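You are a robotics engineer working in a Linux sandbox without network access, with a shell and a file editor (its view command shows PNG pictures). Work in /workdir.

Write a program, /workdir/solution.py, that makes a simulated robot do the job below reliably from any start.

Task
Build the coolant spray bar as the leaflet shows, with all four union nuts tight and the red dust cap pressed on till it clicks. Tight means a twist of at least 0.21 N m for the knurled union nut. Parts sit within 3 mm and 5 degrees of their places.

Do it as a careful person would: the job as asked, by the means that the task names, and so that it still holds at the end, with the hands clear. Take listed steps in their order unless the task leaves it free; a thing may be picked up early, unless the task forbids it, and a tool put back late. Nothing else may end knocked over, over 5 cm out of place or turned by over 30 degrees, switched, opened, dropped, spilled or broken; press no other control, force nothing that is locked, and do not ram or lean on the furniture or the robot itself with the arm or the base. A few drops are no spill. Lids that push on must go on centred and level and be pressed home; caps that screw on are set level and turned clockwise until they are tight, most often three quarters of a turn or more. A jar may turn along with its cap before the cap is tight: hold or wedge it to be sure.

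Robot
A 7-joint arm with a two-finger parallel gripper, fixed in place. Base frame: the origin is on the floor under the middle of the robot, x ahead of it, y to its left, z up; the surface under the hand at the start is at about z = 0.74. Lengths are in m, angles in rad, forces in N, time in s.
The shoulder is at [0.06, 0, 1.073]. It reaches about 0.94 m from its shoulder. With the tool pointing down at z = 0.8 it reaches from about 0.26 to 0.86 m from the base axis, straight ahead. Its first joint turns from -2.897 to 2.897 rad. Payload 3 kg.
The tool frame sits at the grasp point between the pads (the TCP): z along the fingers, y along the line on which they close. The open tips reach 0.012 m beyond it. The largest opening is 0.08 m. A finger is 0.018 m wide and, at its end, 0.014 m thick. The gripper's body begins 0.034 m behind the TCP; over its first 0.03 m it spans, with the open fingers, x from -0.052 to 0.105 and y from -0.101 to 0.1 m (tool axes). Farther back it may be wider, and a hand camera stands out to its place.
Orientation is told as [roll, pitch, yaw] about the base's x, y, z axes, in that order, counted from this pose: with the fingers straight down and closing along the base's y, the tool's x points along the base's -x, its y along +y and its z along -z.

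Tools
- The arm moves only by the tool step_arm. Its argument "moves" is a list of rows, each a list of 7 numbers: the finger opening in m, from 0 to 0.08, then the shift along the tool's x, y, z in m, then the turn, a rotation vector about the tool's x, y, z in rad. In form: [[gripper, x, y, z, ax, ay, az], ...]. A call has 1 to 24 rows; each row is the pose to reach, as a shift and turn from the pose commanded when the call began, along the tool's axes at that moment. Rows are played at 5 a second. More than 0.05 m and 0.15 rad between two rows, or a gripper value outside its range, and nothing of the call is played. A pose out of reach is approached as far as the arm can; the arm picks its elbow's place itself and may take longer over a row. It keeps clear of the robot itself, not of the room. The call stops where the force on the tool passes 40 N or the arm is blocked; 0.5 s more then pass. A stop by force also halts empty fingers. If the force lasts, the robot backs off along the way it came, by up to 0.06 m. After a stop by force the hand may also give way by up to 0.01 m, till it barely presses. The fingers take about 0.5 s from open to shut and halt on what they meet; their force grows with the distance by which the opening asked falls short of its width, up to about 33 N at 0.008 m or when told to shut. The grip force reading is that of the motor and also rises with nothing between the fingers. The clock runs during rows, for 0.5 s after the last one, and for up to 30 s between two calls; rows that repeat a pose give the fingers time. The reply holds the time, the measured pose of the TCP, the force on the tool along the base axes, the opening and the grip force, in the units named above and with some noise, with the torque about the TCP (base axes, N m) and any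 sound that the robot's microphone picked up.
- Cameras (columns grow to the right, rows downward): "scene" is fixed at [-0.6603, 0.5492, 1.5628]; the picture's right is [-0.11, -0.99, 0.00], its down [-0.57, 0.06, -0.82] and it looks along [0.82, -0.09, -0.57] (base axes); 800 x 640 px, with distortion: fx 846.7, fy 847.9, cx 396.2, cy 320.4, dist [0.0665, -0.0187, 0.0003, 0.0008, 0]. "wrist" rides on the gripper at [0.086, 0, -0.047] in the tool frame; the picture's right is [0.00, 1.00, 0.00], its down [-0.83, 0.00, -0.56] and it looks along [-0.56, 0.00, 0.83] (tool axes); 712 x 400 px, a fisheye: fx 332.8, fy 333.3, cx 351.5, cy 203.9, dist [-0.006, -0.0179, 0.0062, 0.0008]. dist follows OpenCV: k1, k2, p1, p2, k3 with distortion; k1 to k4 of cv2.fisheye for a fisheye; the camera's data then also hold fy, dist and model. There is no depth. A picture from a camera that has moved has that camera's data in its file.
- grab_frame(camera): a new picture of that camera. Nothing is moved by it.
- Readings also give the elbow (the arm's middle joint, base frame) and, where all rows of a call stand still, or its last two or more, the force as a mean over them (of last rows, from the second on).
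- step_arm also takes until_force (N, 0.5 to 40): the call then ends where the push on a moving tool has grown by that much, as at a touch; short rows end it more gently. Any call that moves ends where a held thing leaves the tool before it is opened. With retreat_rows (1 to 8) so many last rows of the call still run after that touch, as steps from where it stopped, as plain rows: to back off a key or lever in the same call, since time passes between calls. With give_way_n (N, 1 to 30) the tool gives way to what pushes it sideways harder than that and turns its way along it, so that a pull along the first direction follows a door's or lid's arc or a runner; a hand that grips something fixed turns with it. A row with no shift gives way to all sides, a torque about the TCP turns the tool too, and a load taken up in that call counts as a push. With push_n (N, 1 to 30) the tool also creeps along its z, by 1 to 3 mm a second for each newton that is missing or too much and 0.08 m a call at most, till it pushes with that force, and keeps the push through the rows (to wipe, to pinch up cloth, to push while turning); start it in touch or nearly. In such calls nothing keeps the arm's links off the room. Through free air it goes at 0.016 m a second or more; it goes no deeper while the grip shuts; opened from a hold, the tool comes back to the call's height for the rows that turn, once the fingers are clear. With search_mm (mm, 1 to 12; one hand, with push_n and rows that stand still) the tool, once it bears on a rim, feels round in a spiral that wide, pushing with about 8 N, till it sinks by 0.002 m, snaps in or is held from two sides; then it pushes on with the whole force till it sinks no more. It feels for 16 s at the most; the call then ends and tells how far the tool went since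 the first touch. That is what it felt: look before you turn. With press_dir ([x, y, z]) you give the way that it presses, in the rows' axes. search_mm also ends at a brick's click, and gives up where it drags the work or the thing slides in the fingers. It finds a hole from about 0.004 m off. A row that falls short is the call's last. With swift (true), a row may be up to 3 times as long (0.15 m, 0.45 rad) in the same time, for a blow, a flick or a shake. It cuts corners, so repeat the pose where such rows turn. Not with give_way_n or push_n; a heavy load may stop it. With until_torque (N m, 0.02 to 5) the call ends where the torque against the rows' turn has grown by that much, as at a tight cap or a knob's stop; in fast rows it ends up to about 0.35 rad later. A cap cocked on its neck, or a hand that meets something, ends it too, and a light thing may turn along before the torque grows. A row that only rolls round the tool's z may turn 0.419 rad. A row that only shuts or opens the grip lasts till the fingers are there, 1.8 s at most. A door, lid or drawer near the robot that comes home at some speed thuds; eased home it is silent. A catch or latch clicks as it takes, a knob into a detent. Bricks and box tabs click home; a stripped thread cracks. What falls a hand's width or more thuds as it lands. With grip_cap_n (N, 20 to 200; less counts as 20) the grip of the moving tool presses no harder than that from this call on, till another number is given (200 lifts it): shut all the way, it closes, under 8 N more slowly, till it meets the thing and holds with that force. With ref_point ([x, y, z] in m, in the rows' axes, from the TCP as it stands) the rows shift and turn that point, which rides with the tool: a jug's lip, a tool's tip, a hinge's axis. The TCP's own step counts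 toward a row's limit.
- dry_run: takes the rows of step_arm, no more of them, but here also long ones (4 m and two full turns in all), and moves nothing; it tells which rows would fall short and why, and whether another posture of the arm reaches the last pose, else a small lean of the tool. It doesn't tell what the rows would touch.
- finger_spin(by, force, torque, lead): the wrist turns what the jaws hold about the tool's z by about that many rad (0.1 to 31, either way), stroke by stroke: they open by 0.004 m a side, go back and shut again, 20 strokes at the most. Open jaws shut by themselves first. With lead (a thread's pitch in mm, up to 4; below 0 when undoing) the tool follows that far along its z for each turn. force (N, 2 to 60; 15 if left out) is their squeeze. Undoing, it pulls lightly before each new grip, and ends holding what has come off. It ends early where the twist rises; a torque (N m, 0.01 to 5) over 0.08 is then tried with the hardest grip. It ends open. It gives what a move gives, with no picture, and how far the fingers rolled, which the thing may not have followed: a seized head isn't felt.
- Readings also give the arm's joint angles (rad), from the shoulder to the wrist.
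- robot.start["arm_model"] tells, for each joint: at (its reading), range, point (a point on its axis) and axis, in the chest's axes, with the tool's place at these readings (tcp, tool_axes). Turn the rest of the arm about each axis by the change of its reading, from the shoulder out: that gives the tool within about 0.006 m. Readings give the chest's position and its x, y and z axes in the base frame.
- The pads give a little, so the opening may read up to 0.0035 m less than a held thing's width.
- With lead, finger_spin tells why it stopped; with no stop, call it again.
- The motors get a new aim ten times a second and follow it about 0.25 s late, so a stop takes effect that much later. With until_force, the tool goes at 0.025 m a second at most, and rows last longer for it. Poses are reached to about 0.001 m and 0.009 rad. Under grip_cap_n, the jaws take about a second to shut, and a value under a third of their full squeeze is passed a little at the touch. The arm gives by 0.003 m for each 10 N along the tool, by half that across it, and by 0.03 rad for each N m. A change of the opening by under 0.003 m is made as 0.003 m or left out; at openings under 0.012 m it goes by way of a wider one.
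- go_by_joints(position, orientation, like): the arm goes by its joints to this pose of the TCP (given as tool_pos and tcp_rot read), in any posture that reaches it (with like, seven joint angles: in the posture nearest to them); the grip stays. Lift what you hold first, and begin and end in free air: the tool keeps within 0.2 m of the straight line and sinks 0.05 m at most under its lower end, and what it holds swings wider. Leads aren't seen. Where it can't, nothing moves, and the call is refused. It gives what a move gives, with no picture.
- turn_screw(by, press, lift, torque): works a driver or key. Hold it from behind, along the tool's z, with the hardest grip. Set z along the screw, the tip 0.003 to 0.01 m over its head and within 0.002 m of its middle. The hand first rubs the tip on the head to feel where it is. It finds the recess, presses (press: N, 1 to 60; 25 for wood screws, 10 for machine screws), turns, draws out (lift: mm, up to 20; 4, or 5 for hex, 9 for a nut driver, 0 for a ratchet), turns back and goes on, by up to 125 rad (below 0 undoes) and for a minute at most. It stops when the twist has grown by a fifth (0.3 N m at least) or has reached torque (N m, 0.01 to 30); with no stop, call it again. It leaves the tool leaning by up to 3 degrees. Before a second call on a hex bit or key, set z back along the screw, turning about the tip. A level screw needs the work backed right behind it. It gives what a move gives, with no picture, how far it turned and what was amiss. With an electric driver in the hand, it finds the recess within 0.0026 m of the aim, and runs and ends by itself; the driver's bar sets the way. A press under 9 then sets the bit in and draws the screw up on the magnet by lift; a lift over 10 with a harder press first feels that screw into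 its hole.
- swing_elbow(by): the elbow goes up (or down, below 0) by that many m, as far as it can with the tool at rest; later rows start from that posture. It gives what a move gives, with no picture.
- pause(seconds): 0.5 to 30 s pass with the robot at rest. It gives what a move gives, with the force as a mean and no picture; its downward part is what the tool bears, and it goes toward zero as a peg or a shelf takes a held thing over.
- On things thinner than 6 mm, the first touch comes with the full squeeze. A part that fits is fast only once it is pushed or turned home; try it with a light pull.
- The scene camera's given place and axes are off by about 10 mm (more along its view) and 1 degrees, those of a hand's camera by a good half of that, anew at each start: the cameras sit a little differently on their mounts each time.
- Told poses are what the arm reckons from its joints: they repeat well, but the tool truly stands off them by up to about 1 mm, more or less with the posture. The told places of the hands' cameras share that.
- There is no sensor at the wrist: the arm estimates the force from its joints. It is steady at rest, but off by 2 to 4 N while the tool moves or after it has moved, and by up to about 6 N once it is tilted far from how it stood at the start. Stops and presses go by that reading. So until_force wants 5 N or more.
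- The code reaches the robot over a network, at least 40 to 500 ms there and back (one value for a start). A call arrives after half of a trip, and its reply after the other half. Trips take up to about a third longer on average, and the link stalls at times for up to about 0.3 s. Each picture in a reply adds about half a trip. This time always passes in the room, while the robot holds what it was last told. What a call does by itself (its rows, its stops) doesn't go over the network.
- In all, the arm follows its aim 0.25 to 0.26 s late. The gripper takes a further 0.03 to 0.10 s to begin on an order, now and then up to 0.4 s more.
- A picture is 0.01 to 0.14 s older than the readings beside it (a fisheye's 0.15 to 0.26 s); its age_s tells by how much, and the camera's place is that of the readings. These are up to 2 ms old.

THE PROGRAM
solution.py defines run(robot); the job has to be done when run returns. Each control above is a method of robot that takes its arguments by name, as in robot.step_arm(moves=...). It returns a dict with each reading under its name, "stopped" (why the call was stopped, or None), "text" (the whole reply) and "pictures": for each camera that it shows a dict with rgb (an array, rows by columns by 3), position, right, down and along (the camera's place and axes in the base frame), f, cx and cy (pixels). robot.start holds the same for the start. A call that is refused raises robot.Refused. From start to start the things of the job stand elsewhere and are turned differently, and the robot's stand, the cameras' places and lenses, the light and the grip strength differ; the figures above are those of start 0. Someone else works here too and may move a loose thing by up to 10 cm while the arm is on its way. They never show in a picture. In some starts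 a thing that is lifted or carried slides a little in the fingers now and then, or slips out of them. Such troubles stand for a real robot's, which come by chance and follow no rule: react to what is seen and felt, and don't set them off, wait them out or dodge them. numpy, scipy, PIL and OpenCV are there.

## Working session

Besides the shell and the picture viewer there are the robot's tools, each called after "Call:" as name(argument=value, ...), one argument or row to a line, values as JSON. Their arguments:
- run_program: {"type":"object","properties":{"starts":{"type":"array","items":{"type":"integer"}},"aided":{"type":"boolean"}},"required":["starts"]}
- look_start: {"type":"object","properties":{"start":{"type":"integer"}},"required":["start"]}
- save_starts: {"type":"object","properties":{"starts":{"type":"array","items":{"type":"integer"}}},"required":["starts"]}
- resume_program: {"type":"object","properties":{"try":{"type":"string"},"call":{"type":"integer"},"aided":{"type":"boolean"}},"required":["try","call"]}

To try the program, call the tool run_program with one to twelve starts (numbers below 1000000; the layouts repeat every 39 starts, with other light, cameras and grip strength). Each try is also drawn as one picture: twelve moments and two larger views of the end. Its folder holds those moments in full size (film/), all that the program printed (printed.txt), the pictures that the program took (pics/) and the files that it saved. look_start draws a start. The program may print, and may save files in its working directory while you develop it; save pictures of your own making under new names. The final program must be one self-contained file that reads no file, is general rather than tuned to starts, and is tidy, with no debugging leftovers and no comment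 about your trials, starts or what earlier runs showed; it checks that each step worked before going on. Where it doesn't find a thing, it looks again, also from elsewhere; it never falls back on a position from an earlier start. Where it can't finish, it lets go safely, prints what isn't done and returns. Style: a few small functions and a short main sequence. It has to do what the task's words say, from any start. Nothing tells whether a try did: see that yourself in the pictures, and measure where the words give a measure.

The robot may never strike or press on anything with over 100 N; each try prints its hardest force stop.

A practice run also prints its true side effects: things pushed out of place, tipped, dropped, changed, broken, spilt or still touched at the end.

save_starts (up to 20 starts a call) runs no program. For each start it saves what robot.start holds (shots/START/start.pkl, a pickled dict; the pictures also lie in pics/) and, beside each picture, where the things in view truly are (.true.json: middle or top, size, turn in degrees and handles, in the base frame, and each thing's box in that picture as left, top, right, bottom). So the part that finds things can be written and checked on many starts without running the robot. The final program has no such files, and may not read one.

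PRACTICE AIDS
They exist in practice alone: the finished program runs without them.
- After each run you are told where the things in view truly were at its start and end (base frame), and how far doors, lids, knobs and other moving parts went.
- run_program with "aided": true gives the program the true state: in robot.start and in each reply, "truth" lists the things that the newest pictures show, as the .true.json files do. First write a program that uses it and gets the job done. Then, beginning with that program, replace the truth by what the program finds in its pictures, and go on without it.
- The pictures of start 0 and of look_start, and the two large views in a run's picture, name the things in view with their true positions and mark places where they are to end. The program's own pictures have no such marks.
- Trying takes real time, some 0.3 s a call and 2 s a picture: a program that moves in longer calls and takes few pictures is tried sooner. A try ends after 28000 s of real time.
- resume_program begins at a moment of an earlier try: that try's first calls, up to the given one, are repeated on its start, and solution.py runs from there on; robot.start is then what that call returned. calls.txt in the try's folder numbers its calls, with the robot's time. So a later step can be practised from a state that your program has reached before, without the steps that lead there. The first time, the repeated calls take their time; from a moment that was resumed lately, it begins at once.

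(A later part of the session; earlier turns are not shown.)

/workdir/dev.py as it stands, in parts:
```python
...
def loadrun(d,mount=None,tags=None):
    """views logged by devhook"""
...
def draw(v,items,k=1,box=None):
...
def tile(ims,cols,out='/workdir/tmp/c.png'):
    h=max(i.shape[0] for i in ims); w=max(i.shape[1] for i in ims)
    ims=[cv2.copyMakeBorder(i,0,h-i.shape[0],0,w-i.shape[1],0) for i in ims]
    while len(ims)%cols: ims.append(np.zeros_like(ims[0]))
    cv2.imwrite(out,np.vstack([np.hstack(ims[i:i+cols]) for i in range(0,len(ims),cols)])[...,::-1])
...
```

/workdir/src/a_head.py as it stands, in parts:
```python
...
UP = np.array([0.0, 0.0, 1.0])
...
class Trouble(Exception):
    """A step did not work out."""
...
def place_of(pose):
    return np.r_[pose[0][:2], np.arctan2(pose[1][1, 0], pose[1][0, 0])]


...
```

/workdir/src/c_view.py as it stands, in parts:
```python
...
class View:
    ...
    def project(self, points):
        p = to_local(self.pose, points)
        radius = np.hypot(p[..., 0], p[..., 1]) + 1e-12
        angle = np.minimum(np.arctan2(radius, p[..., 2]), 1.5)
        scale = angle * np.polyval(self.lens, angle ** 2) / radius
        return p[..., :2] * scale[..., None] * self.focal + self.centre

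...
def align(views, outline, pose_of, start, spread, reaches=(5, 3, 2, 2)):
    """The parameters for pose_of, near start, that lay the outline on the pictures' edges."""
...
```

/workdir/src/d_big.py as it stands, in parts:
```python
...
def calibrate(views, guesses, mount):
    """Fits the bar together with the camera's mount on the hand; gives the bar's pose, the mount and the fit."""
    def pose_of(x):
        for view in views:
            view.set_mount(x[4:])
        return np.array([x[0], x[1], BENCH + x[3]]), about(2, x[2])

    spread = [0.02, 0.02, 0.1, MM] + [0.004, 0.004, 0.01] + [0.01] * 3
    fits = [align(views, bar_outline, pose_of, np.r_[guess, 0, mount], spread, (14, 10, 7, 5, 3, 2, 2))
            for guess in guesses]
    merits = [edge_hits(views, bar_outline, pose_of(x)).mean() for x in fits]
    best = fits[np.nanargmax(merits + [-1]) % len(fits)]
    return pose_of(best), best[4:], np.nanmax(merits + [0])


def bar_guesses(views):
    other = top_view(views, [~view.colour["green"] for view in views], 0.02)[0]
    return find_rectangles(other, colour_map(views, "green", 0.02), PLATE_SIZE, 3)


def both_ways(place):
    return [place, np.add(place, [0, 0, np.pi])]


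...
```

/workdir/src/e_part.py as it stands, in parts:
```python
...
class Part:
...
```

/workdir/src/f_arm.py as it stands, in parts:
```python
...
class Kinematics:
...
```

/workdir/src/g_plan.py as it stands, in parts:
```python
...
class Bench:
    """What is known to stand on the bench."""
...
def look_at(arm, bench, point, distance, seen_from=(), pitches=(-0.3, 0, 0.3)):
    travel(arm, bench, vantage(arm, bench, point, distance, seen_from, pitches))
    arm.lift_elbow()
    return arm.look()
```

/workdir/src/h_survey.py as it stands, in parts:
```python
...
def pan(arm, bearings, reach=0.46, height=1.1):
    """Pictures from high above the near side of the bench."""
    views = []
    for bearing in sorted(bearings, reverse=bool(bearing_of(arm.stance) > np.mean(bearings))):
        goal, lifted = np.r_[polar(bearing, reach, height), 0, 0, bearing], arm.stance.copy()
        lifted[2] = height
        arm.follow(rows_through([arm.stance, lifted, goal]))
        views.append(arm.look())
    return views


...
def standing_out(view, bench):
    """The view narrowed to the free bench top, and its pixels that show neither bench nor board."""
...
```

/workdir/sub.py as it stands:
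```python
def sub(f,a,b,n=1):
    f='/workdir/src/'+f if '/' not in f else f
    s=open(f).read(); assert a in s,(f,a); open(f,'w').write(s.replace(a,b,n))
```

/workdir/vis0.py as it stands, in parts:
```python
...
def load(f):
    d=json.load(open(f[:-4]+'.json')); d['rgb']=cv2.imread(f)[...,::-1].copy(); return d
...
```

Call:
run_program(
  starts=[0,1,2,3,4,5,7,8,9,10,12,13],
  aided=true,
)

```text
start 0: the program ran to its end; ended at 354 s after 181 calls; force stops 0; side effects: none; picture: runs/014_start0/film.png
truly, at the start (base frame, m): spray bar body middle [0.437, 0.448, 0.766], turned 83.0 degrees; white check valve middle [0.245, 0.507, 0.751], turned -48.0 degrees; steel hose tail middle [0.258, 0.725, 0.776], turned 130.0 degrees; blue strainer middle [0.197, 0.543, 0.751], turned 112.0 degrees; brass spray jet middle [0.389, 0.588, 0.747], turned -150.0 degrees; blue strainer middle [0.081, 0.67, 0.751], turned -108.0 degrees; brass spray jet middle [0.121, 0.627, 0.752], turned 176.0 degrees; blue strainer middle [0.301, 0.508, 0.751], turned -49.0 degrees; brass spray jet middle [0.166, 0.588, 0.747], turned -37.0 degrees; knurled union nut middle [0.655, 0.309, 0.769], turned -52.0 degrees; knurled union nut middle [0.696, 0.217, 0.769], turned -175.0 degrees; knurled union nut middle [0.652, 0.461, 0.751], turned 127.0 degrees; knurled union nut middle [0.695, 0.123, 0.769], turned -27.0 degrees; red dust cap middle [0.587, 0.205, 0.749], turned -157.0 degrees; black parts board middle [0.685, 0.261, 0.749], turned -49.0 degrees
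truly, at the end (base frame, m): spray bar body middle [0.437, 0.448, 0.766], turned 83.0 degrees; white check valve middle [0.245, 0.507, 0.751], turned -48.0 degrees; steel hose tail middle [0.258, 0.725, 0.776], turned 130.0 degrees; blue strainer middle [0.197, 0.543, 0.751], turned 112.0 degrees; brass spray jet middle [0.389, 0.588, 0.747], turned -150.0 degrees; blue strainer middle [0.081, 0.67, 0.751], turned -108.0 degrees; brass spray jet middle [0.121, 0.627, 0.752], turned 176.0 degrees; blue strainer middle [0.301, 0.508, 0.751], turned -49.0 degrees; brass spray jet middle [0.166, 0.588, 0.747], turned -37.0 degrees; knurled union nut middle [0.655, 0.309, 0.769], turned -52.0 degrees; knurled union nut middle [0.696, 0.217, 0.769], turned -175.0 degrees; knurled union nut middle [0.652, 0.461, 0.751], turned 127.0 degrees; knurled union nut middle [0.695, 0.123, 0.769], turned -27.0 degrees; red dust cap middle [0.587, 0.205, 0.749], turned -157.0 degrees; black parts board middle [0.685, 0.261, 0.749], turned -49.0 degrees; duster middle [0.958, 0.203, 0.757], its own corners [[1.052, 0.199, 0.741], [1.024, 0.278, 0.749], [0.862, 0.171, 0.741], [0.98, 0.094, 0.741]], 27% lying open
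MISS valve [0.245, 0.507, 0.751] 0
MISS tail [0.258, 0.725, 0.776] 0
MISS strainer [0.197, 0.543, 0.751] 0
MISS jet [0.389, 0.588, 0.747] 102
MISS strainer [0.081, 0.67, 0.751] 0
MISS jet [0.121, 0.627, 0.752] 0
MISS strainer [0.301, 0.508, 0.751] 0
MISS jet [0.166, 0.588, 0.747] 102
MISS nut [0.655, 0.309, 0.769] 0
MISS nut [0.696, 0.217, 0.769] 0
MISS nut [0.652, 0.461, 0.751] 0
MISS nut [0.695, 0.123, 0.769] 0
MISS cap [0.587, 0.205, 0.749] 0
EXTRA cap [0.598 0.198 0.751] 111 0.44
EXTRA tail [0.412 0.48  0.748] 96 0.31
EXTRA tail [0.4   0.392 0.748] 96 0.4
EXTRA tail [0.405 0.428 0.748] 96 0.35
EXTRA jet [0.117 0.623 0.752] 0 0.28
t 353.7 minfit 0.28

start 1: the program ran to its end; ended at 268 s after 151 calls; force stops 0; side effects: none; picture: runs/014_start1/film.png
truly, at the start (base frame, m): spray bar body middle [0.546, 0.34, 0.766], turned 81.0 degrees; white check valve middle [0.315, 0.484, 0.756], turned -107.0 degrees; steel hose tail middle [0.329, 0.583, 0.776], turned 130.0 degrees; blue strainer middle [0.144, 0.533, 0.751], turned -90.0 degrees; brass spray jet middle [0.242, 0.677, 0.748], turned -132.0 degrees; blue strainer middle [0.28, 0.398, 0.751], turned 167.0 degrees; brass spray jet middle [0.414, 0.499, 0.767], turned -84.0 degrees; blue strainer middle [0.221, 0.482, 0.751], turned -66.0 degrees; brass spray jet middle [0.286, 0.626, 0.767], turned -91.0 degrees; knurled union nut middle [0.639, 0.081, 0.769], turned -57.0 degrees; knurled union nut middle [0.762, 0.04, 0.769], turned -157.0 degrees; knurled union nut middle [0.649, 0.204, 0.769], turned 123.0 degrees; knurled union nut middle [0.74, 0.141, 0.769], turned -38.0 degrees; red dust cap middle [0.838, 0.093, 0.767], turned 70.0 degrees
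truly, at the end (base frame, m): spray bar body middle [0.546, 0.34, 0.766], turned 81.0 degrees; white check valve middle [0.315, 0.484, 0.756], turned -107.0 degrees; steel hose tail middle [0.329, 0.583, 0.776], turned 130.0 degrees; blue strainer middle [0.144, 0.533, 0.751], turned -90.0 degrees; brass spray jet middle [0.242, 0.677, 0.748], turned -132.0 degrees; blue strainer middle [0.28, 0.398, 0.751], turned 167.0 degrees; brass spray jet middle [0.414, 0.499, 0.767], turned -84.0 degrees; blue strainer middle [0.221, 0.482, 0.751], turned -66.0 degrees; brass spray jet middle [0.286, 0.626, 0.767], turned -91.0 degrees; knurled union nut middle [0.639, 0.081, 0.769], turned -57.0 degrees; knurled union nut middle [0.762, 0.04, 0.769], turned -157.0 degrees; knurled union nut middle [0.649, 0.204, 0.769], turned 123.0 degrees; knurled union nut middle [0.74, 0.141, 0.769], turned -38.0 degrees; red dust cap middle [0.838, 0.093, 0.767], turned 70.0 degrees; black parts board middle [0.325, 0.537, 0.749], turned -45.0 degrees
t 267.4 minfit 0.53

start 2: the program ran to its end; ended at 261 s after 153 calls; force stops 0; side effects: none; picture: runs/014_start2/film.png
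truly, at the start (base frame, m): spray bar body middle [0.573, 0.424, 0.766], turned -138.0 degrees; white check valve middle [0.48, 0.558, 0.751], turned -133.0 degrees; steel hose tail middle [0.19, 0.657, 0.761], turned 44.0 degrees; blue strainer middle [0.392, 0.548, 0.756], turned -110.0 degrees; brass spray jet middle [0.407, 0.647, 0.767], turned 59.0 degrees; blue strainer middle [0.237, 0.576, 0.751], turned -72.0 degrees; brass spray jet middle [0.404, 0.47, 0.752], turned 136.0 degrees; blue strainer middle [0.284, 0.511, 0.751], turned -148.0 degrees; brass spray jet middle [0.322, 0.732, 0.767], turned -91.0 degrees; knurled union nut middle [0.599, 0.179, 0.769], turned 61.0 degrees; knurled union nut middle [0.841, 0.093, 0.755], turned 37.0 degrees; knurled union nut middle [0.699, 0.335, 0.769], turned -151.0 degrees; knurled union nut middle [0.701, 0.105, 0.769], turned -39.0 degrees; red dust cap middle [0.787, 0.145, 0.767], turned -31.0 degrees; black parts board middle [0.711, 0.193, 0.749], turned -52.0 degrees
truly, at the end (base frame, m): spray bar body middle [0.573, 0.424, 0.766], turned -138.0 degrees; white check valve middle [0.48, 0.558, 0.751], turned -133.0 degrees; steel hose tail middle [0.19, 0.657, 0.761], turned 44.0 degrees; blue strainer middle [0.392, 0.548, 0.756], turned -110.0 degrees; brass spray jet middle [0.407, 0.647, 0.767], turned 59.0 degrees; blue strainer middle [0.237, 0.576, 0.751], turned -72.0 degrees; blue strainer middle [0.284, 0.511, 0.751], turned -148.0 degrees; brass spray jet middle [0.322, 0.732, 0.767], turned -91.0 degrees; knurled union nut middle [0.599, 0.179, 0.769], turned 61.0 degrees; knurled union nut middle [0.841, 0.093, 0.755], turned 37.0 degrees; knurled union nut middle [0.699,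 0.335, 0.769], turned -151.0 degrees; knurled union nut middle [0.701, 0.105, 0.769], turned -39.0 degrees; red dust cap middle [0.787, 0.145, 0.767], turned -31.0 degrees; black parts board middle [0.361, 0.643, 0.749], turned -45.0 degrees
t 260.6 minfit 0.51

start 3: the program ran to its end; ended at 252 s after 146 calls; force stops 0; side effects: none; picture: runs/014_start3/film.png
truly, at the start (base frame, m): spray bar body middle [0.562, 0.494, 0.766], turned -117.0 degrees; white check valve middle [0.356, 0.559, 0.751], turned 11.0 degrees; steel hose tail middle [0.364, 0.76, 0.776], turned 130.0 degrees; blue strainer middle [0.294, 0.586, 0.751], turned 96.0 degrees; brass spray jet middle [0.478, 0.626, 0.752], turned -73.0 degrees; blue strainer middle [0.204, 0.68, 0.751], turned -22.0 degrees; brass spray jet middle [0.24, 0.656, 0.752], turned 170.0 degrees; blue strainer middle [0.273, 0.619, 0.751], turned -131.0 degrees; brass spray jet middle [0.322, 0.803, 0.767], turned -91.0 degrees; knurled union nut middle [0.698, 0.293, 0.769], turned 69.0 degrees; knurled union nut middle [0.832, 0.111, 0.751], turned 100.0 degrees; knurled union nut middle [0.786, 0.473, 0.751], turned 20.0 degrees; knurled union nut middle [0.665, 0.228, 0.769], turned -18.0 degrees; red dust cap middle [0.789, 0.268, 0.767], turned 143.0 degrees; black parts board middle [0.753, 0.265, 0.749], turned -54.0 degrees
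truly, at the end (base frame, m): spray bar body middle [0.562, 0.494, 0.766], turned -117.0 degrees; white check valve middle [0.356, 0.559, 0.751], turned 11.0 degrees; steel hose tail middle [0.364, 0.76, 0.776], turned 130.0 degrees; blue strainer middle [0.294, 0.586, 0.751], turned 96.0 degrees; brass spray jet middle [0.478, 0.626, 0.752], turned -73.0 degrees; blue strainer middle [0.204, 0.68, 0.751], turned -22.0 degrees; brass spray jet middle [0.24, 0.656, 0.752], turned 170.0 degrees; blue strainer middle [0.273, 0.619, 0.751], turned -131.0 degrees; brass spray jet middle [0.322, 0.803, 0.767], turned -91.0 degrees; knurled union nut middle [0.698, 0.293, 0.769], turned 69.0 degrees; red dust cap middle [0.789, 0.268, 0.767], turned 143.0 degrees; black parts board middle [0.361, 0.714, 0.749], turned -45.0 degrees
t 251.4 minfit 0.52

start 4: the program ran to its end; ended at 254 s after 146 calls; force stops 0; side effects: none; picture: runs/014_start4/film.png
truly, at the start (base frame, m): spray bar body middle [0.356, 0.463, 0.766], turned 25.0 degrees; white check valve middle [0.138, 0.59, 0.756], turned -107.0 degrees; steel hose tail middle [0.026, 0.611, 0.761], turned -140.0 degrees; blue strainer middle [0.109, 0.487, 0.751], turned 109.0 degrees; brass spray jet middle [0.194, 0.647, 0.767], turned 59.0 degrees; blue strainer middle [-0.012, 0.626, 0.751], turned 159.0 degrees; brass spray jet middle [0.044, 0.566, 0.752], turned 4.0 degrees; blue strainer middle [0.089, 0.52, 0.751], turned 39.0 degrees; brass spray jet middle [0.145, 0.456, 0.752], turned 52.0 degrees; knurled union nut middle [0.489, 0.26, 0.769], turned 40.0 degrees; knurled union nut middle [0.464, 0.121, 0.769], turned 78.0 degrees; knurled union nut middle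 [0.631, 0.342, 0.751], turned -98.0 degrees; knurled union nut middle [0.585, 0.209, 0.769], turned 98.0 degrees; red dust cap middle [0.527, 0.102, 0.767], turned -102.0 degrees; black parts board middle [0.148, 0.643, 0.749], turned -45.0 degrees
truly, at the end (base frame, m): spray bar body middle [0.356, 0.463, 0.766], turned 25.0 degrees; white check valve middle [0.138, 0.59, 0.756], turned -107.0 degrees; steel hose tail middle [0.026, 0.611, 0.761], turned -140.0 degrees; blue strainer middle [0.109, 0.487, 0.751], turned 109.0 degrees; brass spray jet middle [0.194, 0.647, 0.767], turned 59.0 degrees; blue strainer middle [-0.012, 0.626, 0.751], turned 159.0 degrees; brass spray jet middle [0.044, 0.566, 0.752], turned 4.0 degrees; blue strainer middle [0.089, 0.52, 0.751], turned 39.0 degrees; brass spray jet middle [0.145, 0.456, 0.752], turned 52.0 degrees; knurled union nut middle [0.489, 0.26, 0.769], turned 40.0 degrees; knurled union nut middle [0.464, 0.121, 0.769], turned 78.0 degrees; knurled union nut middle [0.631, 0.342, 0.751], turned -98.0 degrees; knurled union nut middle [0.585, 0.209, 0.769], turned 98.0 degrees; red dust cap middle [0.527, 0.102, 0.767], turned -102.0 degrees; black parts board middle [0.522, 0.205, 0.749], turned -69.0 degrees; duster middle [0.852, 0.168, 0.757], its own corners [[0.946, 0.163, 0.741], [0.918, 0.243, 0.749], [0.756, 0.136, 0.741], [0.874, 0.059, 0.741]], 27% lying open
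t 253.8 minfit 0.56

start 5: the program ran to its end; ended at 276 s after 146 calls; force stops 0; side effects: none; picture: runs/014_start5/film.png
truly, at the start (base frame, m): spray bar body middle [0.582, 0.456, 0.766], turned -177.0 degrees; white check valve middle [0.422, 0.488, 0.748], turned -6.0 degrees; steel hose tail middle [0.494, 0.547, 0.747], turned -134.0 degrees; blue strainer middle [0.34, 0.47, 0.751], turned 142.0 degrees; brass spray jet middle [0.334, 0.488, 0.747], turned 136.0 degrees; blue strainer middle [0.265, 0.675, 0.756], turned 88.0 degrees; brass spray jet middle [0.449, 0.605, 0.767], turned -84.0 degrees; blue strainer middle [0.216, 0.626, 0.751], turned 74.0 degrees; brass spray jet middle [0.267, 0.543, 0.752], turned 92.0 degrees; knurled union nut middle [0.624, 0.287, 0.769], turned -121.0 degrees; knurled union nut middle [0.841, 0.117, 0.751], turned 13.0 degrees; knurled union nut middle [0.698, 0.319, 0.769], turned 41.0 degrees; knurled union nut middle [0.84, 0.229, 0.769], turned 145.0 degrees; red dust cap middle [0.895, 0.195, 0.748], turned 53.0 degrees
truly, at the end (base frame, m): spray bar body middle [0.582, 0.456, 0.766], turned -177.0 degrees; white check valve middle [0.422, 0.488, 0.748], turned -6.0 degrees; steel hose tail middle [0.494, 0.547, 0.747], turned -134.0 degrees; blue strainer middle [0.34, 0.47, 0.751], turned 142.0 degrees; brass spray jet middle [0.334, 0.488, 0.747], turned 136.0 degrees; blue strainer middle [0.265, 0.675, 0.756], turned 88.0 degrees; brass spray jet middle [0.449, 0.605, 0.767], turned -84.0 degrees; blue strainer middle [0.254, 0.569, 0.751], turned 74.0 degrees; brass spray jet middle [0.267, 0.543, 0.752], turned 92.0 degrees; knurled union nut middle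 [0.624, 0.287, 0.769], turned -121.0 degrees; knurled union nut middle [0.841, 0.117, 0.751], turned 13.0 degrees; knurled union nut middle [0.698, 0.319, 0.769], turned 41.0 degrees; knurled union nut middle [0.84, 0.229, 0.769], turned 145.0 degrees; red dust cap middle [0.895, 0.195, 0.748], turned 53.0 degrees; black parts board middle [0.361, 0.643, 0.749], turned -45.0 degrees
MISS jet [0.334, 0.488, 0.747] 102
MISS strainer [0.216, 0.626, 0.751] 0
t 276.0 minfit 0.36

start 7: the program ran to its end; ended at 282 s after 152 calls; force stops 0; side effects: none; picture: runs/014_start7/film.png
truly, at the start (base frame, m): spray bar body middle [0.512, 0.329, 0.766], turned 78.0 degrees; white check valve middle [0.277, 0.4, 0.751], turned 83.0 degrees; steel hose tail middle [0.382, 0.363, 0.747], turned 41.0 degrees; blue strainer middle [0.221, 0.444, 0.751], turned 58.0 degrees; brass spray jet middle [0.449, 0.452, 0.752], turned 36.0 degrees; blue strainer middle [0.148, 0.533, 0.751], turned 58.0 degrees; brass spray jet middle [0.414, 0.499, 0.767], turned -84.0 degrees; blue strainer middle [0.321, 0.357, 0.751], turned 145.0 degrees; brass spray jet middle [0.154, 0.59, 0.747], turned -127.0 degrees; knurled union nut middle [0.636, 0.156, 0.769], turned -120.0 degrees; knurled union nut middle [0.69, 0.1, 0.769], turned -22.0 degrees; knurled union nut middle [0.756, 0.29, 0.769], turned 153.0 degrees; knurled union nut middle [0.782, 0.145, 0.769], turned -123.0 degrees; red dust cap middle [0.843, 0.062, 0.749], turned 18.0 degrees; black parts board middle [0.753, 0.176, 0.749], turned -45.0 degrees; black parts board middle [0.325, 0.537, 0.749], turned -45.0 degrees
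truly, at the end (base frame, m): spray bar body middle [0.512, 0.329, 0.766], turned 78.0 degrees; blue strainer middle [0.221, 0.444, 0.751], turned 58.0 degrees; blue strainer middle [0.148, 0.533, 0.751], turned 58.0 degrees; brass spray jet middle [0.414, 0.499, 0.767], turned -84.0 degrees; brass spray jet middle [0.154, 0.59, 0.747], turned -127.0 degrees; knurled union nut middle [0.756, 0.29, 0.769], turned 153.0 degrees; black parts board middle [0.325, 0.537, 0.749], turned -45.0 degrees
MISS cap [0.843, 0.062, 0.749] 0
t 281.4 minfit 0.48

start 8: the program ran to its end; ended at 76 s after 43 calls; force stops 0; side effects: none; picture: runs/014_start8/film.png
truly, at the start (base frame, m): spray bar body middle [0.589, 0.452, 0.766], turned 38.0 degrees; white check valve middle [0.297, 0.513, 0.751], turned -18.0 degrees; steel hose tail middle [0.394, 0.432, 0.761], turned -35.0 degrees; blue strainer middle [0.465, 0.475, 0.751], turned 1.0 degrees; brass spray jet middle [0.386, 0.556, 0.767], turned -149.0 degrees; blue strainer middle [0.301, 0.64, 0.756], turned 88.0 degrees; brass spray jet middle [0.356, 0.453, 0.752], turned -69.0 degrees; blue strainer middle [0.343, 0.598, 0.756], turned -67.0 degrees; brass spray jet middle [0.357, 0.696, 0.767], turned -91.0 degrees; knurled union nut middle [0.759, 0.228, 0.769], turned 151.0 degrees; knurled union nut middle [0.883, 0.046, 0.755], turned -151.0 degrees; knurled union nut middle [0.831, 0.377, 0.751], turned 8.0 degrees; knurled union nut middle [0.839, 0.198, 0.769], turned 89.0 degrees; red dust cap middle [0.923, 0.158, 0.767], turned 82.0 degrees
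truly, at the end (base frame, m): spray bar body middle [0.589, 0.452, 0.766], turned 38.0 degrees; white check valve middle [0.297, 0.513, 0.751], turned -18.0 degrees; steel hose tail middle [0.394, 0.432, 0.761], turned -35.0 degrees; blue strainer middle [0.465, 0.475, 0.751], turned 1.0 degrees; brass spray jet middle [0.386, 0.556, 0.767], turned -149.0 degrees; blue strainer middle [0.301, 0.64, 0.756], turned 88.0 degrees; brass spray jet middle [0.356, 0.453, 0.752], turned -69.0 degrees; blue strainer middle [0.343, 0.598, 0.756], turned -67.0 degrees; brass spray jet middle [0.357, 0.696, 0.767], turned -91.0 degrees; knurled union nut middle [0.759, 0.228, 0.769], turned 151.0 degrees; knurled union nut middle [0.831, 0.377, 0.751], turned 8.0 degrees; black parts board middle [0.396, 0.608, 0.749], turned -45.0 degrees; spray bar leaflet middle [0.824, 0.604, 0.873], turned -45.0 degrees; black parts board middle [0.823, 0.199, 0.749], turned -58.0 degrees
Traceback (most recent call last):
  File "solution.py", line 1096, in run
    try: run2(robot)
         ~~~~^^^^^^^
  File "solution.py", line 1154, in run2
    survey(arm,bench); dump(arm,bench)
    ~~~~~~^^^^^^^^^^^
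  File "solution.py", line 947, in survey
    study_bar(arm, bench, views)
    ~~~~~~~~~^^^^^^^^^^^^^^^^^^^
  File "solution.py", line 1148, in study_bar
    TAG[0]='cal'; _sb(arm,bench,views); TAG[0]='mid'; log('bar',place_of(bench.bar),arm.mount*1e3)
                  ~~~^^^^^^^^^^^^^^^^^
  File "solution.py", line 840, in study_bar
    raise Trouble("the bar is not where it seemed to be")
<run_path>.Trouble: the bar is not where it seemed to be

start 9: the program ran to its end; ended at 87 s after 45 calls; force stops 0; side effects: none; picture: runs/014_start9/film.png
truly, at the start (base frame, m): spray bar body middle [0.603, 0.504, 0.766], turned 39.0 degrees; white check valve middle [0.385, 0.626, 0.756], turned -107.0 degrees; steel hose tail middle [0.39, 0.502, 0.761], turned 41.0 degrees; blue strainer middle [0.338, 0.56, 0.748], turned -23.0 degrees; brass spray jet middle [0.442, 0.682, 0.767], turned 59.0 degrees; blue strainer middle [0.295, 0.594, 0.751], turned -34.0 degrees; brass spray jet middle [0.484, 0.64, 0.767], turned -84.0 degrees; blue strainer middle [0.373, 0.529, 0.748], turned 8.0 degrees; brass spray jet middle [0.357, 0.767, 0.767], turned -91.0 degrees; knurled union nut middle [0.654, 0.234, 0.769], turned 33.0 degrees; knurled union nut middle [0.767, 0.288, 0.769], turned -76.0 degrees; knurled union nut middle [0.706, 0.392, 0.769], turned -93.0 degrees; knurled union nut middle [0.686, 0.161, 0.751], turned -68.0 degrees; red dust cap middle [0.727, 0.249, 0.767], turned 65.0 degrees
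truly, at the end (base frame, m): spray bar body middle [0.603, 0.504, 0.766], turned 39.0 degrees; white check valve middle [0.385, 0.626, 0.756], turned -107.0 degrees; steel hose tail middle [0.39, 0.502, 0.761], turned 41.0 degrees; blue strainer middle [0.338, 0.56, 0.748], turned -23.0 degrees; brass spray jet middle [0.442, 0.682, 0.767], turned 59.0 degrees; blue strainer middle [0.295, 0.594, 0.751], turned -34.0 degrees; brass spray jet middle [0.484, 0.64, 0.767], turned -84.0 degrees; blue strainer middle [0.373, 0.529, 0.748], turned 8.0 degrees; knurled union nut middle [0.654, 0.234, 0.769], turned 33.0 degrees; knurled union nut middle [0.767, 0.288, 0.769], turned -76.0 degrees; knurled union nut middle [0.706, 0.392, 0.769], turned -93.0 degrees; knurled union nut middle [0.686, 0.161, 0.751], turned -68.0 degrees; red dust cap middle [0.727, 0.249, 0.767], turned 65.0 degrees; black parts board middle [0.396, 0.679, 0.749], turned -45.0 degrees; spray bar leaflet middle [0.769, 0.736, 0.873], turned -50.0 degrees; black parts board middle [0.749, 0.26, 0.749], turned -32.0 degrees
Traceback (most recent call last):
  File "solution.py", line 1096, in run
    try: run2(robot)
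         ~~~~^^^^^^^
  File "solution.py", line 1154, in run2
    survey(arm,bench); dump(arm,bench)
    ~~~~~~^^^^^^^^^^^
  File "solution.py", line 947, in survey
    study_bar(arm, bench, views)
    ~~~~~~~~~^^^^^^^^^^^^^^^^^^^
  File "solution.py", line 1148, in study_bar
    TAG[0]='cal'; _sb(arm,bench,views); TAG[0]='mid'; log('bar',place_of(bench.bar),arm.mount*1e3)
                  ~~~^^^^^^^^^^^^^^^^^
  File "solution.py", line 840, in study_bar
    raise Trouble("the bar is not where it seemed to be")
<run_path>.Trouble: the bar is not where it seemed to be

start 10: the program ran to its end; ended at 242 s after 133 calls; force stops 0; side effects: none; picture: runs/014_start10/film.png
truly, at the start (base frame, m): spray bar body middle [0.605, 0.354, 0.766], turned 133.0 degrees; white check valve middle [0.363, 0.46, 0.748], turned 128.0 degrees; steel hose tail middle [0.387, 0.43, 0.747], turned 138.0 degrees; blue strainer middle [0.463, 0.477, 0.756], turned -110.0 degrees; brass spray jet middle [0.299, 0.544, 0.752], turned -165.0 degrees; blue strainer middle [0.339, 0.505, 0.751], turned -80.0 degrees; brass spray jet middle [0.52, 0.534, 0.767], turned -84.0 degrees; blue strainer middle [0.439, 0.406, 0.751], turned 142.0 degrees; brass spray jet middle [0.257, 0.558, 0.752], turned -110.0 degrees; knurled union nut middle [0.753, 0.173, 0.769], turned -64.0 degrees; knurled union nut middle [0.846, -0.027, 0.755], turned 37.0 degrees; knurled union nut middle [0.781, 0.223, 0.769], turned -52.0 degrees; knurled union nut middle [0.888, 0.004, 0.755], turned 38.0 degrees; red dust cap middle [0.701, 0.109, 0.767], turned 118.0 degrees; black parts board middle [0.802, 0.139, 0.749], turned -52.0 degrees
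truly, at the end (base frame, m): spray bar body middle [0.605, 0.354, 0.766], turned 133.0 degrees; white check valve middle [0.363, 0.46, 0.748], turned 128.0 degrees; steel hose tail middle [0.387, 0.43, 0.747], turned 138.0 degrees; blue strainer middle [0.463, 0.477, 0.756], turned -110.0 degrees; brass spray jet middle [0.299, 0.544, 0.752], turned -165.0 degrees; blue strainer middle [0.339, 0.505, 0.751], turned -80.0 degrees; brass spray jet middle [0.52, 0.534, 0.767], turned -84.0 degrees; blue strainer middle [0.439, 0.406, 0.751], turned 142.0 degrees; brass spray jet middle [0.257, 0.558, 0.752], turned -110.0 degrees; knurled union nut middle [0.753, 0.173, 0.769], turned -64.0 degrees; knurled union nut middle [0.846, -0.027, 0.755], turned 37.0 degrees; knurled union nut middle [0.781, 0.223, 0.769], turned -52.0 degrees; knurled union nut middle [0.888, 0.004, 0.755], turned 38.0 degrees; red dust cap middle [0.701, 0.109, 0.767], turned 118.0 degrees; black parts board middle [0.431, 0.573, 0.749], turned -45.0 degrees
t 242.0 minfit 0.5

start 12: the program ran to its end; ended at 309 s after 150 calls; force stops 0; side effects: none; picture: runs/014_start12/film.png
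truly, at the start (base frame, m): spray bar body middle [0.585, 0.438, 0.766], turned -138.0 degrees; white check valve middle [0.385, 0.626, 0.756], turned -107.0 degrees; steel hose tail middle [0.4, 0.725, 0.776], turned 130.0 degrees; blue strainer middle [0.508, 0.583, 0.751], turned 27.0 degrees; brass spray jet middle [0.464, 0.53, 0.752], turned 46.0 degrees; blue strainer middle [0.207, 0.675, 0.751], turned 55.0 degrees; brass spray jet middle [0.403, 0.498, 0.752], turned 79.0 degrees; blue strainer middle [0.289, 0.598, 0.751], turned 77.0 degrees; brass spray jet middle [0.35, 0.551, 0.752], turned -36.0 degrees; knurled union nut middle [0.553, 0.297, 0.755], turned -125.0 degrees; knurled union nut middle [0.879, 0.205, 0.755], turned 52.0 degrees; knurled union nut middle [0.66, 0.378, 0.769], turned -171.0 degrees; knurled union nut middle [0.907, 0.162, 0.751], turned -98.0 degrees; red dust cap middle [0.68, 0.166, 0.767], turned 86.0 degrees; black parts board middle [0.396, 0.679, 0.749], turned -45.0 degrees
truly, at the end (base frame, m): spray bar body middle [0.585, 0.438, 0.766], turned -138.0 degrees; white check valve middle [0.385, 0.626, 0.756], turned -107.0 degrees; steel hose tail middle [0.4, 0.725, 0.776], turned 130.0 degrees; blue strainer middle [0.508, 0.583, 0.751], turned 27.0 degrees; brass spray jet middle [0.464, 0.53, 0.752], turned 46.0 degrees; blue strainer middle [0.207, 0.675, 0.751], turned 55.0 degrees; brass spray jet middle [0.403, 0.498, 0.752], turned 79.0 degrees; blue strainer middle [0.289, 0.598, 0.751], turned 77.0 degrees; brass spray jet middle [0.35, 0.551, 0.752], turned -36.0 degrees; knurled union nut middle [0.553, 0.297, 0.755], turned -125.0 degrees; knurled union nut middle [0.879, 0.205, 0.755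], turned 52.0 degrees; knurled union nut middle [0.66, 0.378, 0.769], turned -171.0 degrees; knurled union nut middle [0.907, 0.162, 0.751], turned -98.0 degrees; red dust cap middle [0.68, 0.166, 0.767], turned 86.0 degrees; black parts board middle [0.396, 0.679, 0.749], turned -45.0 degrees
t 308.5 minfit 0.45

start 13: the program ran to its end; ended at 98 s after 59 calls; force stops 0; side effects: none; picture: runs/014_start13/film.png
truly, at the start (base frame, m): spray bar body middle [0.561, 0.578, 0.766], turned 31.0 degrees; white check valve middle [0.208, 0.69, 0.748], turned -67.0 degrees; steel hose tail middle [0.236, 0.655, 0.761], turned 93.0 degrees; blue strainer middle [0.378, 0.537, 0.751], turned -103.0 degrees; brass spray jet middle [0.458, 0.587, 0.747], turned -116.0 degrees; blue strainer middle [0.265, 0.746, 0.756], turned 88.0 degrees; brass spray jet middle [0.449, 0.675, 0.767], turned -84.0 degrees; blue strainer middle [0.346, 0.564, 0.751], turned -84.0 degrees; brass spray jet middle [0.275, 0.622, 0.747], turned -176.0 degrees; knurled union nut middle [0.688, 0.399, 0.769], turned -22.0 degrees; knurled union nut middle [0.747, 0.342, 0.769], turned 122.0 degrees; knurled union nut middle [0.813, 0.462, 0.769], turned -31.0 degrees; knurled union nut middle [0.803, 0.295, 0.769], turned 23.0 degrees; red dust cap middle [0.853, 0.284, 0.767], turned 152.0 degrees
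truly, at the end (base frame, m): spray bar body middle [0.561, 0.578, 0.766], turned 31.0 degrees; white check valve middle [0.208, 0.69, 0.748], turned -67.0 degrees; steel hose tail middle [0.236, 0.655, 0.761], turned 93.0 degrees; blue strainer middle [0.378, 0.537, 0.751], turned -103.0 degrees; brass spray jet middle [0.458, 0.587, 0.747], turned -116.0 degrees; blue strainer middle [0.265, 0.746, 0.756], turned 88.0 degrees; brass spray jet middle [0.449, 0.675, 0.767], turned -84.0 degrees; blue strainer middle [0.346, 0.564, 0.751], turned -84.0 degrees; brass spray jet middle [0.275, 0.622, 0.747], turned -176.0 degrees; knurled union nut middle [0.688, 0.399, 0.769], turned -22.0 degrees; knurled union nut middle [0.747, 0.342, 0.769], turned 122.0 degrees; knurled union nut middle [0.813, 0.462, 0.769], turned -31.0 degrees; knurled union nut middle [0.803, 0.295, 0.769], turned 23.0 degrees; red dust cap middle [0.853, 0.284, 0.767], turned 152.0 degrees; black parts board middle [0.788, 0.317, 0.749], turned -68.0 degrees; duster middle [1.064, 0.239, 0.757], its own corners [[1.158, 0.234, 0.741], [1.13, 0.314, 0.749], [0.968, 0.206, 0.741], [1.086, 0.129, 0.741]], 27% lying open
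solution.py", line 939, in search_bench
    inspect(arm, bench, spot)
    ~~~~~~~^^^^^^^^^^^^^^^^^^
  File "solution.py", line 1145, in inspect
    TAG[0]='i %.4f %.4f'%tuple(centre); _insp(arm,bench,centre); TAG[0]='mid'; log('inspect',centre,len(bench.loose))
                                        ~~~~~^^^^^^^^^^^^^^^^^^
  File "solution.py", line 923, in inspect
    views.append(look_at(arm, bench, np.r_[centre, max(bench.floors(centre)) + 0.01], 0.15, views))
                 ~~~~~~~^^^^^^^^^^^^^^^^^^^^^^^^^^^^^^^^^^^^^^^^^^^^^^^^^^^^^^^^^^^^^^^^^^^^^^^^^^
  File "solution.py", line 799, in look_at
    travel(arm, bench, vantage(arm, bench, point, distance, seen_from, pitches))
    ~~~~~~^^^^^^^^^^^^^^^^^^^^^^^^^^^^^^^^^^^^^^^^^^^^^^^^^^^^^^^^^^^^^^^^^^^^^^
  File "solution.py", line 776, in travel
    raise Trouble("there is no clear way")
<run_path>.Trouble: there is no clear way
```

```bash
cd /workdir && for s in 0 8 9 13; do echo == $s; grep -v elbow runs/014_start$s/log.txt | head -8; done; cat > tmp/t11.py <<'E'
import sys; sys.path.insert(0,'/workdir')
from dev import *
ims=[]
for s in (0,8,9):
    d='runs/014_start%d'%s; V=loadrun(d,np.zeros(6),tags=['first'])
    B=json.load(open(f'/workdir/shots/{s}/pics/000_scene.true.json'))['things'][0]; print(s,len(V),B['centre'],np.radians(B['yaw']))
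    for g in sum(map(both_ways,bar_guesses(V[:3])),[])+[[*B['centre'][:2],np.radians(B['yaw'])]]:
        bar,m,q=calibrate(V[:3],[g],np.zeros(6)); print('  ',np.round(g,3),place_of(bar),round(q,2),(m*1e3).round(1))
    bar,m,q=calibrate(V,sum(map(both_ways,bar_guesses(V)),[]),np.zeros(6))
    ims+=[draw(v,[(bar_outline,bar)],.75) for v in V[:3]]
tile(ims,3)
E
python3 tmp/t11.py
```

```text
== 0
  109 bar [0.4433 0.4475 1.4309] [ 0.9304  6.3418  4.3235 -8.7273  5.7997  8.4506]
  167 inspect [0.124 0.632] 1
  184 inspect [0.08  0.684] 1
  206 inspect [0.172 0.596] 1
  226 inspect [0.2   0.552] 1
  241 inspect [0.264 0.728] 1
  258 inspect [0.244 0.516] 1
  277 inspect [0.304 0.516] 1
== 8
   71   posture 22 [ 0.6   0.41  0.86  0.   -0.45  1.75] err [-0.5 -0.2 -0.2] q [-0.15  0.83  0.8   1.84 -0.25  0.54 -1.12] plan [ 0.57  0.62  0.02  1.81  0.69  0.65 -1.71]
== 9
== 13
  104 bar [0.5631 0.5773 0.5353] [-3.3549 -4.9513  3.1896  9.6722 12.3509  2.9878]
0 3 [0.437, 0.448, 0.766] 1.4486232791552935
   [0.432 0.432 1.414] [0.4443 0.4491 1.4336] 0.66 [ 2.2  9.4  6.4 -3.4  5.5  6.4]
   [0.432 0.432 4.555] [ 0.4444  0.4483 -1.7095] 0.5 [ 1.9  8.8  5.9 -4.1  4.5  7.3]
   [0.444 0.488 1.414] [0.4502 0.5    1.4304] 0.41 [ 2.6  3.3  5.1 -9.4  0.6  8.6]
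   [0.444 0.488 4.555] [ 0.4402  0.5049 -1.7141] 0.39 [ 1.8 -3.6  0.6 -6.7 17.6 22.6]
   [0.428 0.376 1.466] [0.4261 0.3789 1.4266] 0.38 [ 4.9  1.9  6.1 13.6 -6.3  7.2]
   [0.428 0.376 4.608] [ 0.4314  0.3903 -1.7103] 0.35 [ 2.3  4.8  3.8 -2.9  8.2 11.2]
   [0.437 0.448 1.449] [0.444  0.4493 1.4343] 0.66 [ 2.4  9.5  6.4 -3.3  5.9  5.8]
8 3 [0.589, 0.452, 0.766] 0.6632251157578453
   [0.588 0.44  0.681] [0.5952 0.4461 0.6534] 0.56 [ 1.2  2.3  8.6  2.8 -3.   4. ]
   [0.588 0.44  3.822] [ 0.5939  0.4444 -2.4896] 0.44 [ 1.4  0.2  8.6  2.9 -4.2  4.6]
   [0.544 0.404 0.681] [0.5503 0.4155 0.6677] 0.31 [  1.3  -0.3   5.  -24.9   2.    3.7]
   [0.544 0.404 3.822] [ 0.5488  0.4083 -2.4847] 0.32 [ 0.3  1.1  7.9  1.9 -5.   0. ]
   [0.632 0.476 0.681] [0.6544 0.4924 0.6626] 0.33 [  1.4   1.7   0.3 -30.6  -8.7  -1.5]
   [0.632 0.476 3.822] [ 0.6458  0.4876 -2.4941] 0.28 [  5.9   2.    0.5 -16.6 -11.7   6.9]
   [0.589 0.452 0.663] [0.5952 0.4477 0.6545] 0.57 [ 1.4  2.   9.   2.  -0.7  4.7]
9 3 [0.603, 0.504, 0.766] 0.6806784082777885
   [0.6   0.492 0.681] [0.6067 0.5006 0.6842] 0.52 [-2.8  1.  20.1  0.3 16.8  3.4]
   [0.6   0.492 3.822] [ 0.6067  0.4974 -2.4655] 0.41 [-1.2  0.3 18.8  1.7  9.7  2.8]
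   [0.552 0.456 0.681] [0.5722 0.4786 0.6769] 0.29 [  1.2   2.3   0.8 -32.5   0.4   4.2]
   [0.552 0.456 3.822] [ 0.5611  0.4759 -2.4834] 0.29 [ 3.8  3.5 -0.4  8.5  3.9 15.3]
   [0.676 0.316 0.995] [0.6982 0.3338 1.0238] 0.11 [  2.7   3.1  -3.4 -32.5   5.5  13.7]
   [0.676 0.316 4.136] [ 0.7098  0.3397 -2.076 ] 0.13 [  1.5   9.7  -5.5 -46.6   4.4   8.5]
   [0.603 0.504 0.681] [0.609  0.5038 0.6662] 0.52 [ 2.4  2.2 10.7  1.8  1.1  6.6]
```

View /workdir/tmp/c.png

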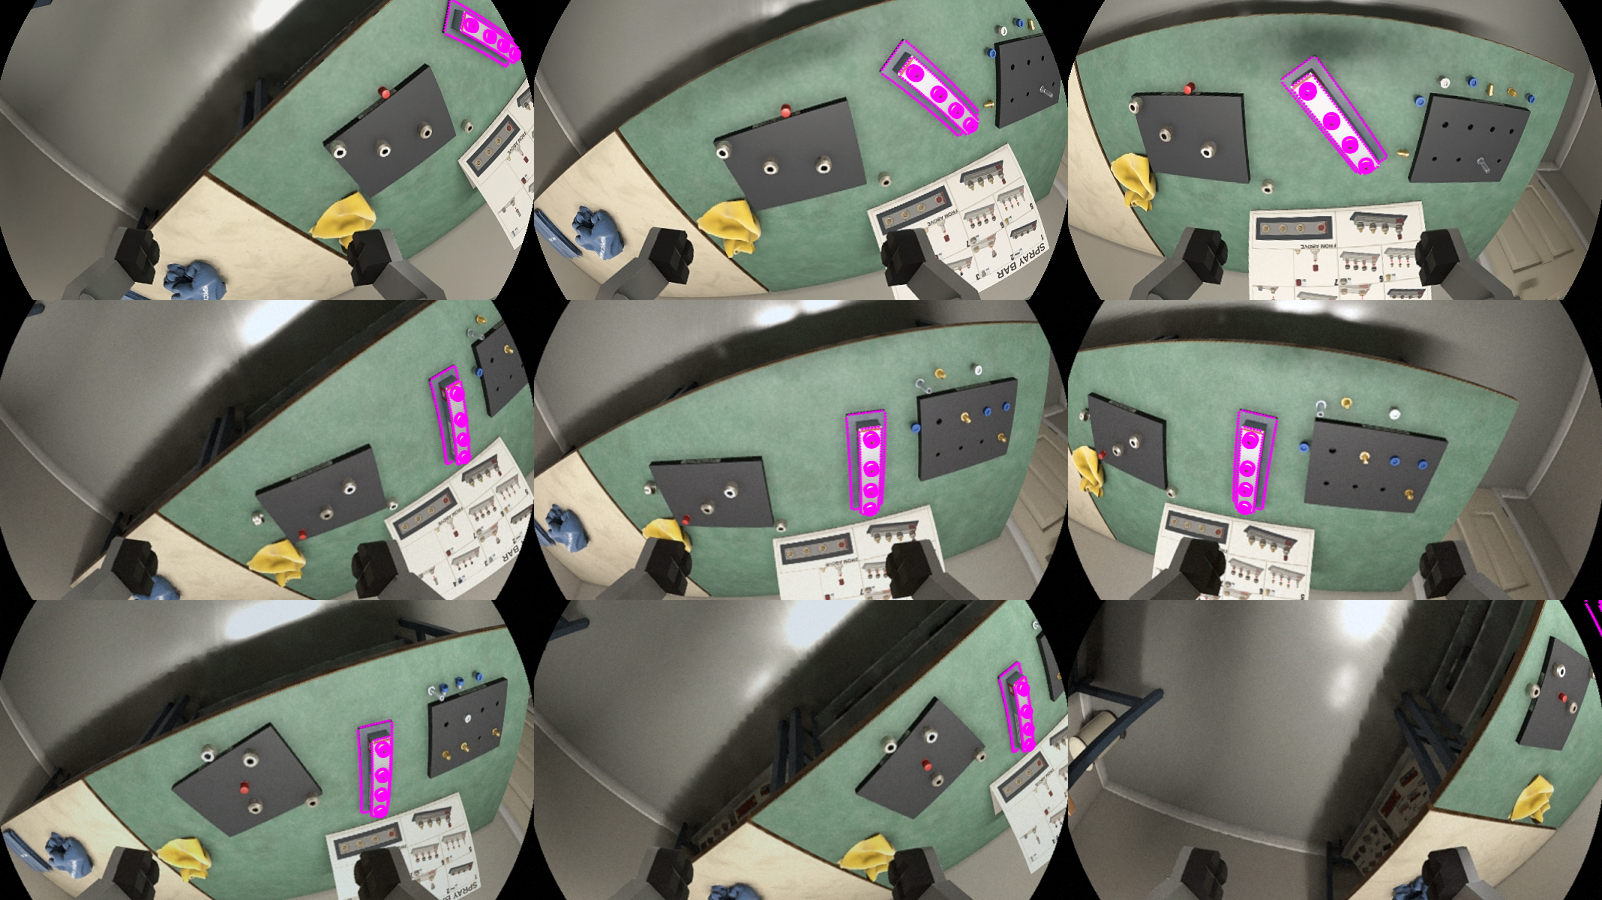

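```bash
cd /workdir && python3 - <<'E'
from sub import sub
sub('h_survey.py','''    views = []
    for pitch in (0, -0.45, 0, 0.45, -0.45, 0.45):
        views.append(look_at(arm, bench, bench.bar[0] + UP * 0.04, 0.16, views, [pitch]))
    for _ in range(2):
        bench.bar, arm.mount, fit = calibrate(views + far_views, both_ways(place_of(bench.bar)), arm.mount)
    if fit < 0.4:
        raise Trouble("the bar is not where it seemed to be")
''','''    views = []
    for distance, pitch in [(0.32, 0.15), (0.26, -0.15), (0.2, 0), (0.16, -0.45), (0.16, 0.45), (0.16, 0), (0.16, -0.45), (0.16, 0.45)]:
        views.append(look_at(arm, bench, bench.bar[0] + UP * 0.04, distance, views[-3:], [pitch]))
        bench.bar, arm.mount, fit = calibrate(views + far_views[1:-1], [place_of(bench.bar)], arm.mount)
    bench.bar, arm.mount, fit = calibrate(views + far_views, both_ways(place_of(bench.bar)), arm.mount)
    if fit < 0.42:
        raise Trouble("the bar is not where it seemed to be")
''')
sub('d_big.py','''    fits = [align(views, bar_outline, pose_of, np.r_[guess, 0, mount], spread, (14, 10, 7, 5, 3, 2, 2))''','''    fits = [align(views, bar_outline, pose_of, np.r_[guess, 0, mount], spread, (20, 14, 10, 7, 5, 3, 2, 2))''')
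E
cat >> dev.py <<'E'
def unpickle(d):
    D=pickle.load(open(d+'/bench.pkl','rb')); b=Bench(); b.__dict__.update(D); b.loose=[Part(**p) for p in D['loose']]; b.stacks=[[Part(**p) for p in s] for s in D['stacks']]; return b
class FakeArm:
    def __init__(self,s=0):
        st=pickle.load(open(f'/workdir/shots/{s}/start.pkl','rb')); self.kinematics=Kinematics(st); self.opening=.08; self.stance=np.array([.45,.3,1,0,0,.6])
def spotof(v): return np.array([float(x) for x in v.tag.split()[1:]])
E
cat > tmp/t12.py <<'E'
import sys; sys.path.insert(0,'/workdir')
from dev import *
for s in (0,8,9):
    d='runs/014_start%d'%s; V=loadrun(d,np.zeros(6),tags=['first','pan','cal']); P=[v for v in V if v.tag=='pan']; C=[v for v in V if v.tag=='cal']
    bar,m,q=calibrate(V[:3],sum(map(both_ways,bar_guesses(V[:3])),[]),np.zeros(6))
    for i in range(6):
        t=time.time(); bar,m,q=calibrate(C[:i+1]+P[1:-1],[place_of(bar)],m)
        if i in(0,1,5): print(s,i,place_of(bar),round(q,2),(m*1e3).round(1),round(time.time()-t,1))
ims=[]
for s,c in ((5,[.334,.488]),(7,[.843,.062])):
    d='runs/014_start%d'%s; b=unpickle(d); L=[json.loads(l)['tag'] for l in open(d+'/views.jsonl')]
    tags=sorted({t for t in L if t[0]=='i'},key=lambda t:np.linalg.norm(np.float64(t.split()[1:])-c)); print(tags[:2])
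    V=loadrun(d,tags=[tags[0],'mid']); W=[v for v in V if v.tag!='mid']; c3=np.r_[c,.75]
    W+=sorted([v for v in V if v.tag=='mid'],key=lambda v:np.linalg.norm(v.project(c3)-v.centre))[:2]
    for v in W:
        v2,m=standing_out(v,b); v2.image=v.image*np.where(v2.clear,1,.5)[...,None]
        ims.append(draw(v2,[(p.outline,p.pose) for p in b.loose],1.5,(*v.project(c3),110)))
tile(ims,4)
E
python3 tmp/t12.py; tail -3 runs/014_start13/log.txt; tail -2 runs/014_start13/views.jsonl | cut -c1-330
```

```text
0 0 [0.444  0.4474 1.4336] 0.54 [ 1.8  8.   5.6 -4.1  3.8  7.5] 0.2
0 1 [0.4385 0.4473 1.4395] 0.43 [ 4.3 15.7  2.4 15.8  8.7  7.1] 0.3
0 5 [0.438  0.448  1.4373] 0.64 [  3.9   1.5   5.1 -13.1  10.8   1.6] 0.5
8 0 [0.5893 0.4519 0.6667] 0.59 [ 3.   0.3  9.4  1.4  9.  -3.3] 0.2
8 1 [0.5889 0.4521 0.6675] 0.6 [ 3.  -0.1  9.1  0.6  9.8 -3.9] 0.3
8 5 [0.5888 0.4523 0.6681] 0.62 [ 3.1 -0.5  9.3  0.1 10.2 -4. ] 0.5
9 0 [0.6027 0.5037 0.6752] 0.56 [ 3.  -3.4 10.7 -0.6  7.3  2.6] 0.3
9 1 [0.603  0.5036 0.6752] 0.58 [ 2.7 -4.1 11.3 -1.4  7.5  3.3] 0.3
9 5 [0.6028 0.5039 0.6749] 0.6 [ 2.9 -3.2 10.3 -0.9  7.8  3.5] 0.6
['i 0.3360 0.4720', 'i 0.2680 0.5440']
['i 0.7840 0.1440', 'i 0.6840 0.0840']
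   64   elbow [ 0.31  0.79  0.53  1.76 -0.2   0.32 -0.58] [ 0.66  0.71  0.18  1.74  0.43  0.35 -1.  ] [0.2 0.2 0.7] 1.5
  104 bar [0.5631 0.5773 0.5353] [-3.3549 -4.9513  3.1896  9.6722 12.3509  2.9878]
{"tag": "mid", "p": [0.7357, 0.3292, 0.9777], "R": [[0.496127611723664, -0.865365003375164, 0.07071636174800824], [-0.8561421205861334, -0.5011381989541137, -0.1260205336733077], [0.14449242971052637, 0.0019790104924038363, -0.9895039268612424]], "w": 0.08, "mount": [-0.0033549023191632556, -0.00495126967287133, 0.00318958689688
{"tag": "mid", "p": [0.8225, 0.1114, 0.9785], "R": [[0.489609516496994, -0.8685586025854101, 0.07673640094804662], [-0.858694302846074, -0.4955825315591271, -0.1305451978172374], [0.1514153744349448, -0.001976939130697658, -0.9884682473890595]], "w": 0.08, "mount": [-0.0033549023191632556, -0.00495126967287133, 0.003189586896886
```

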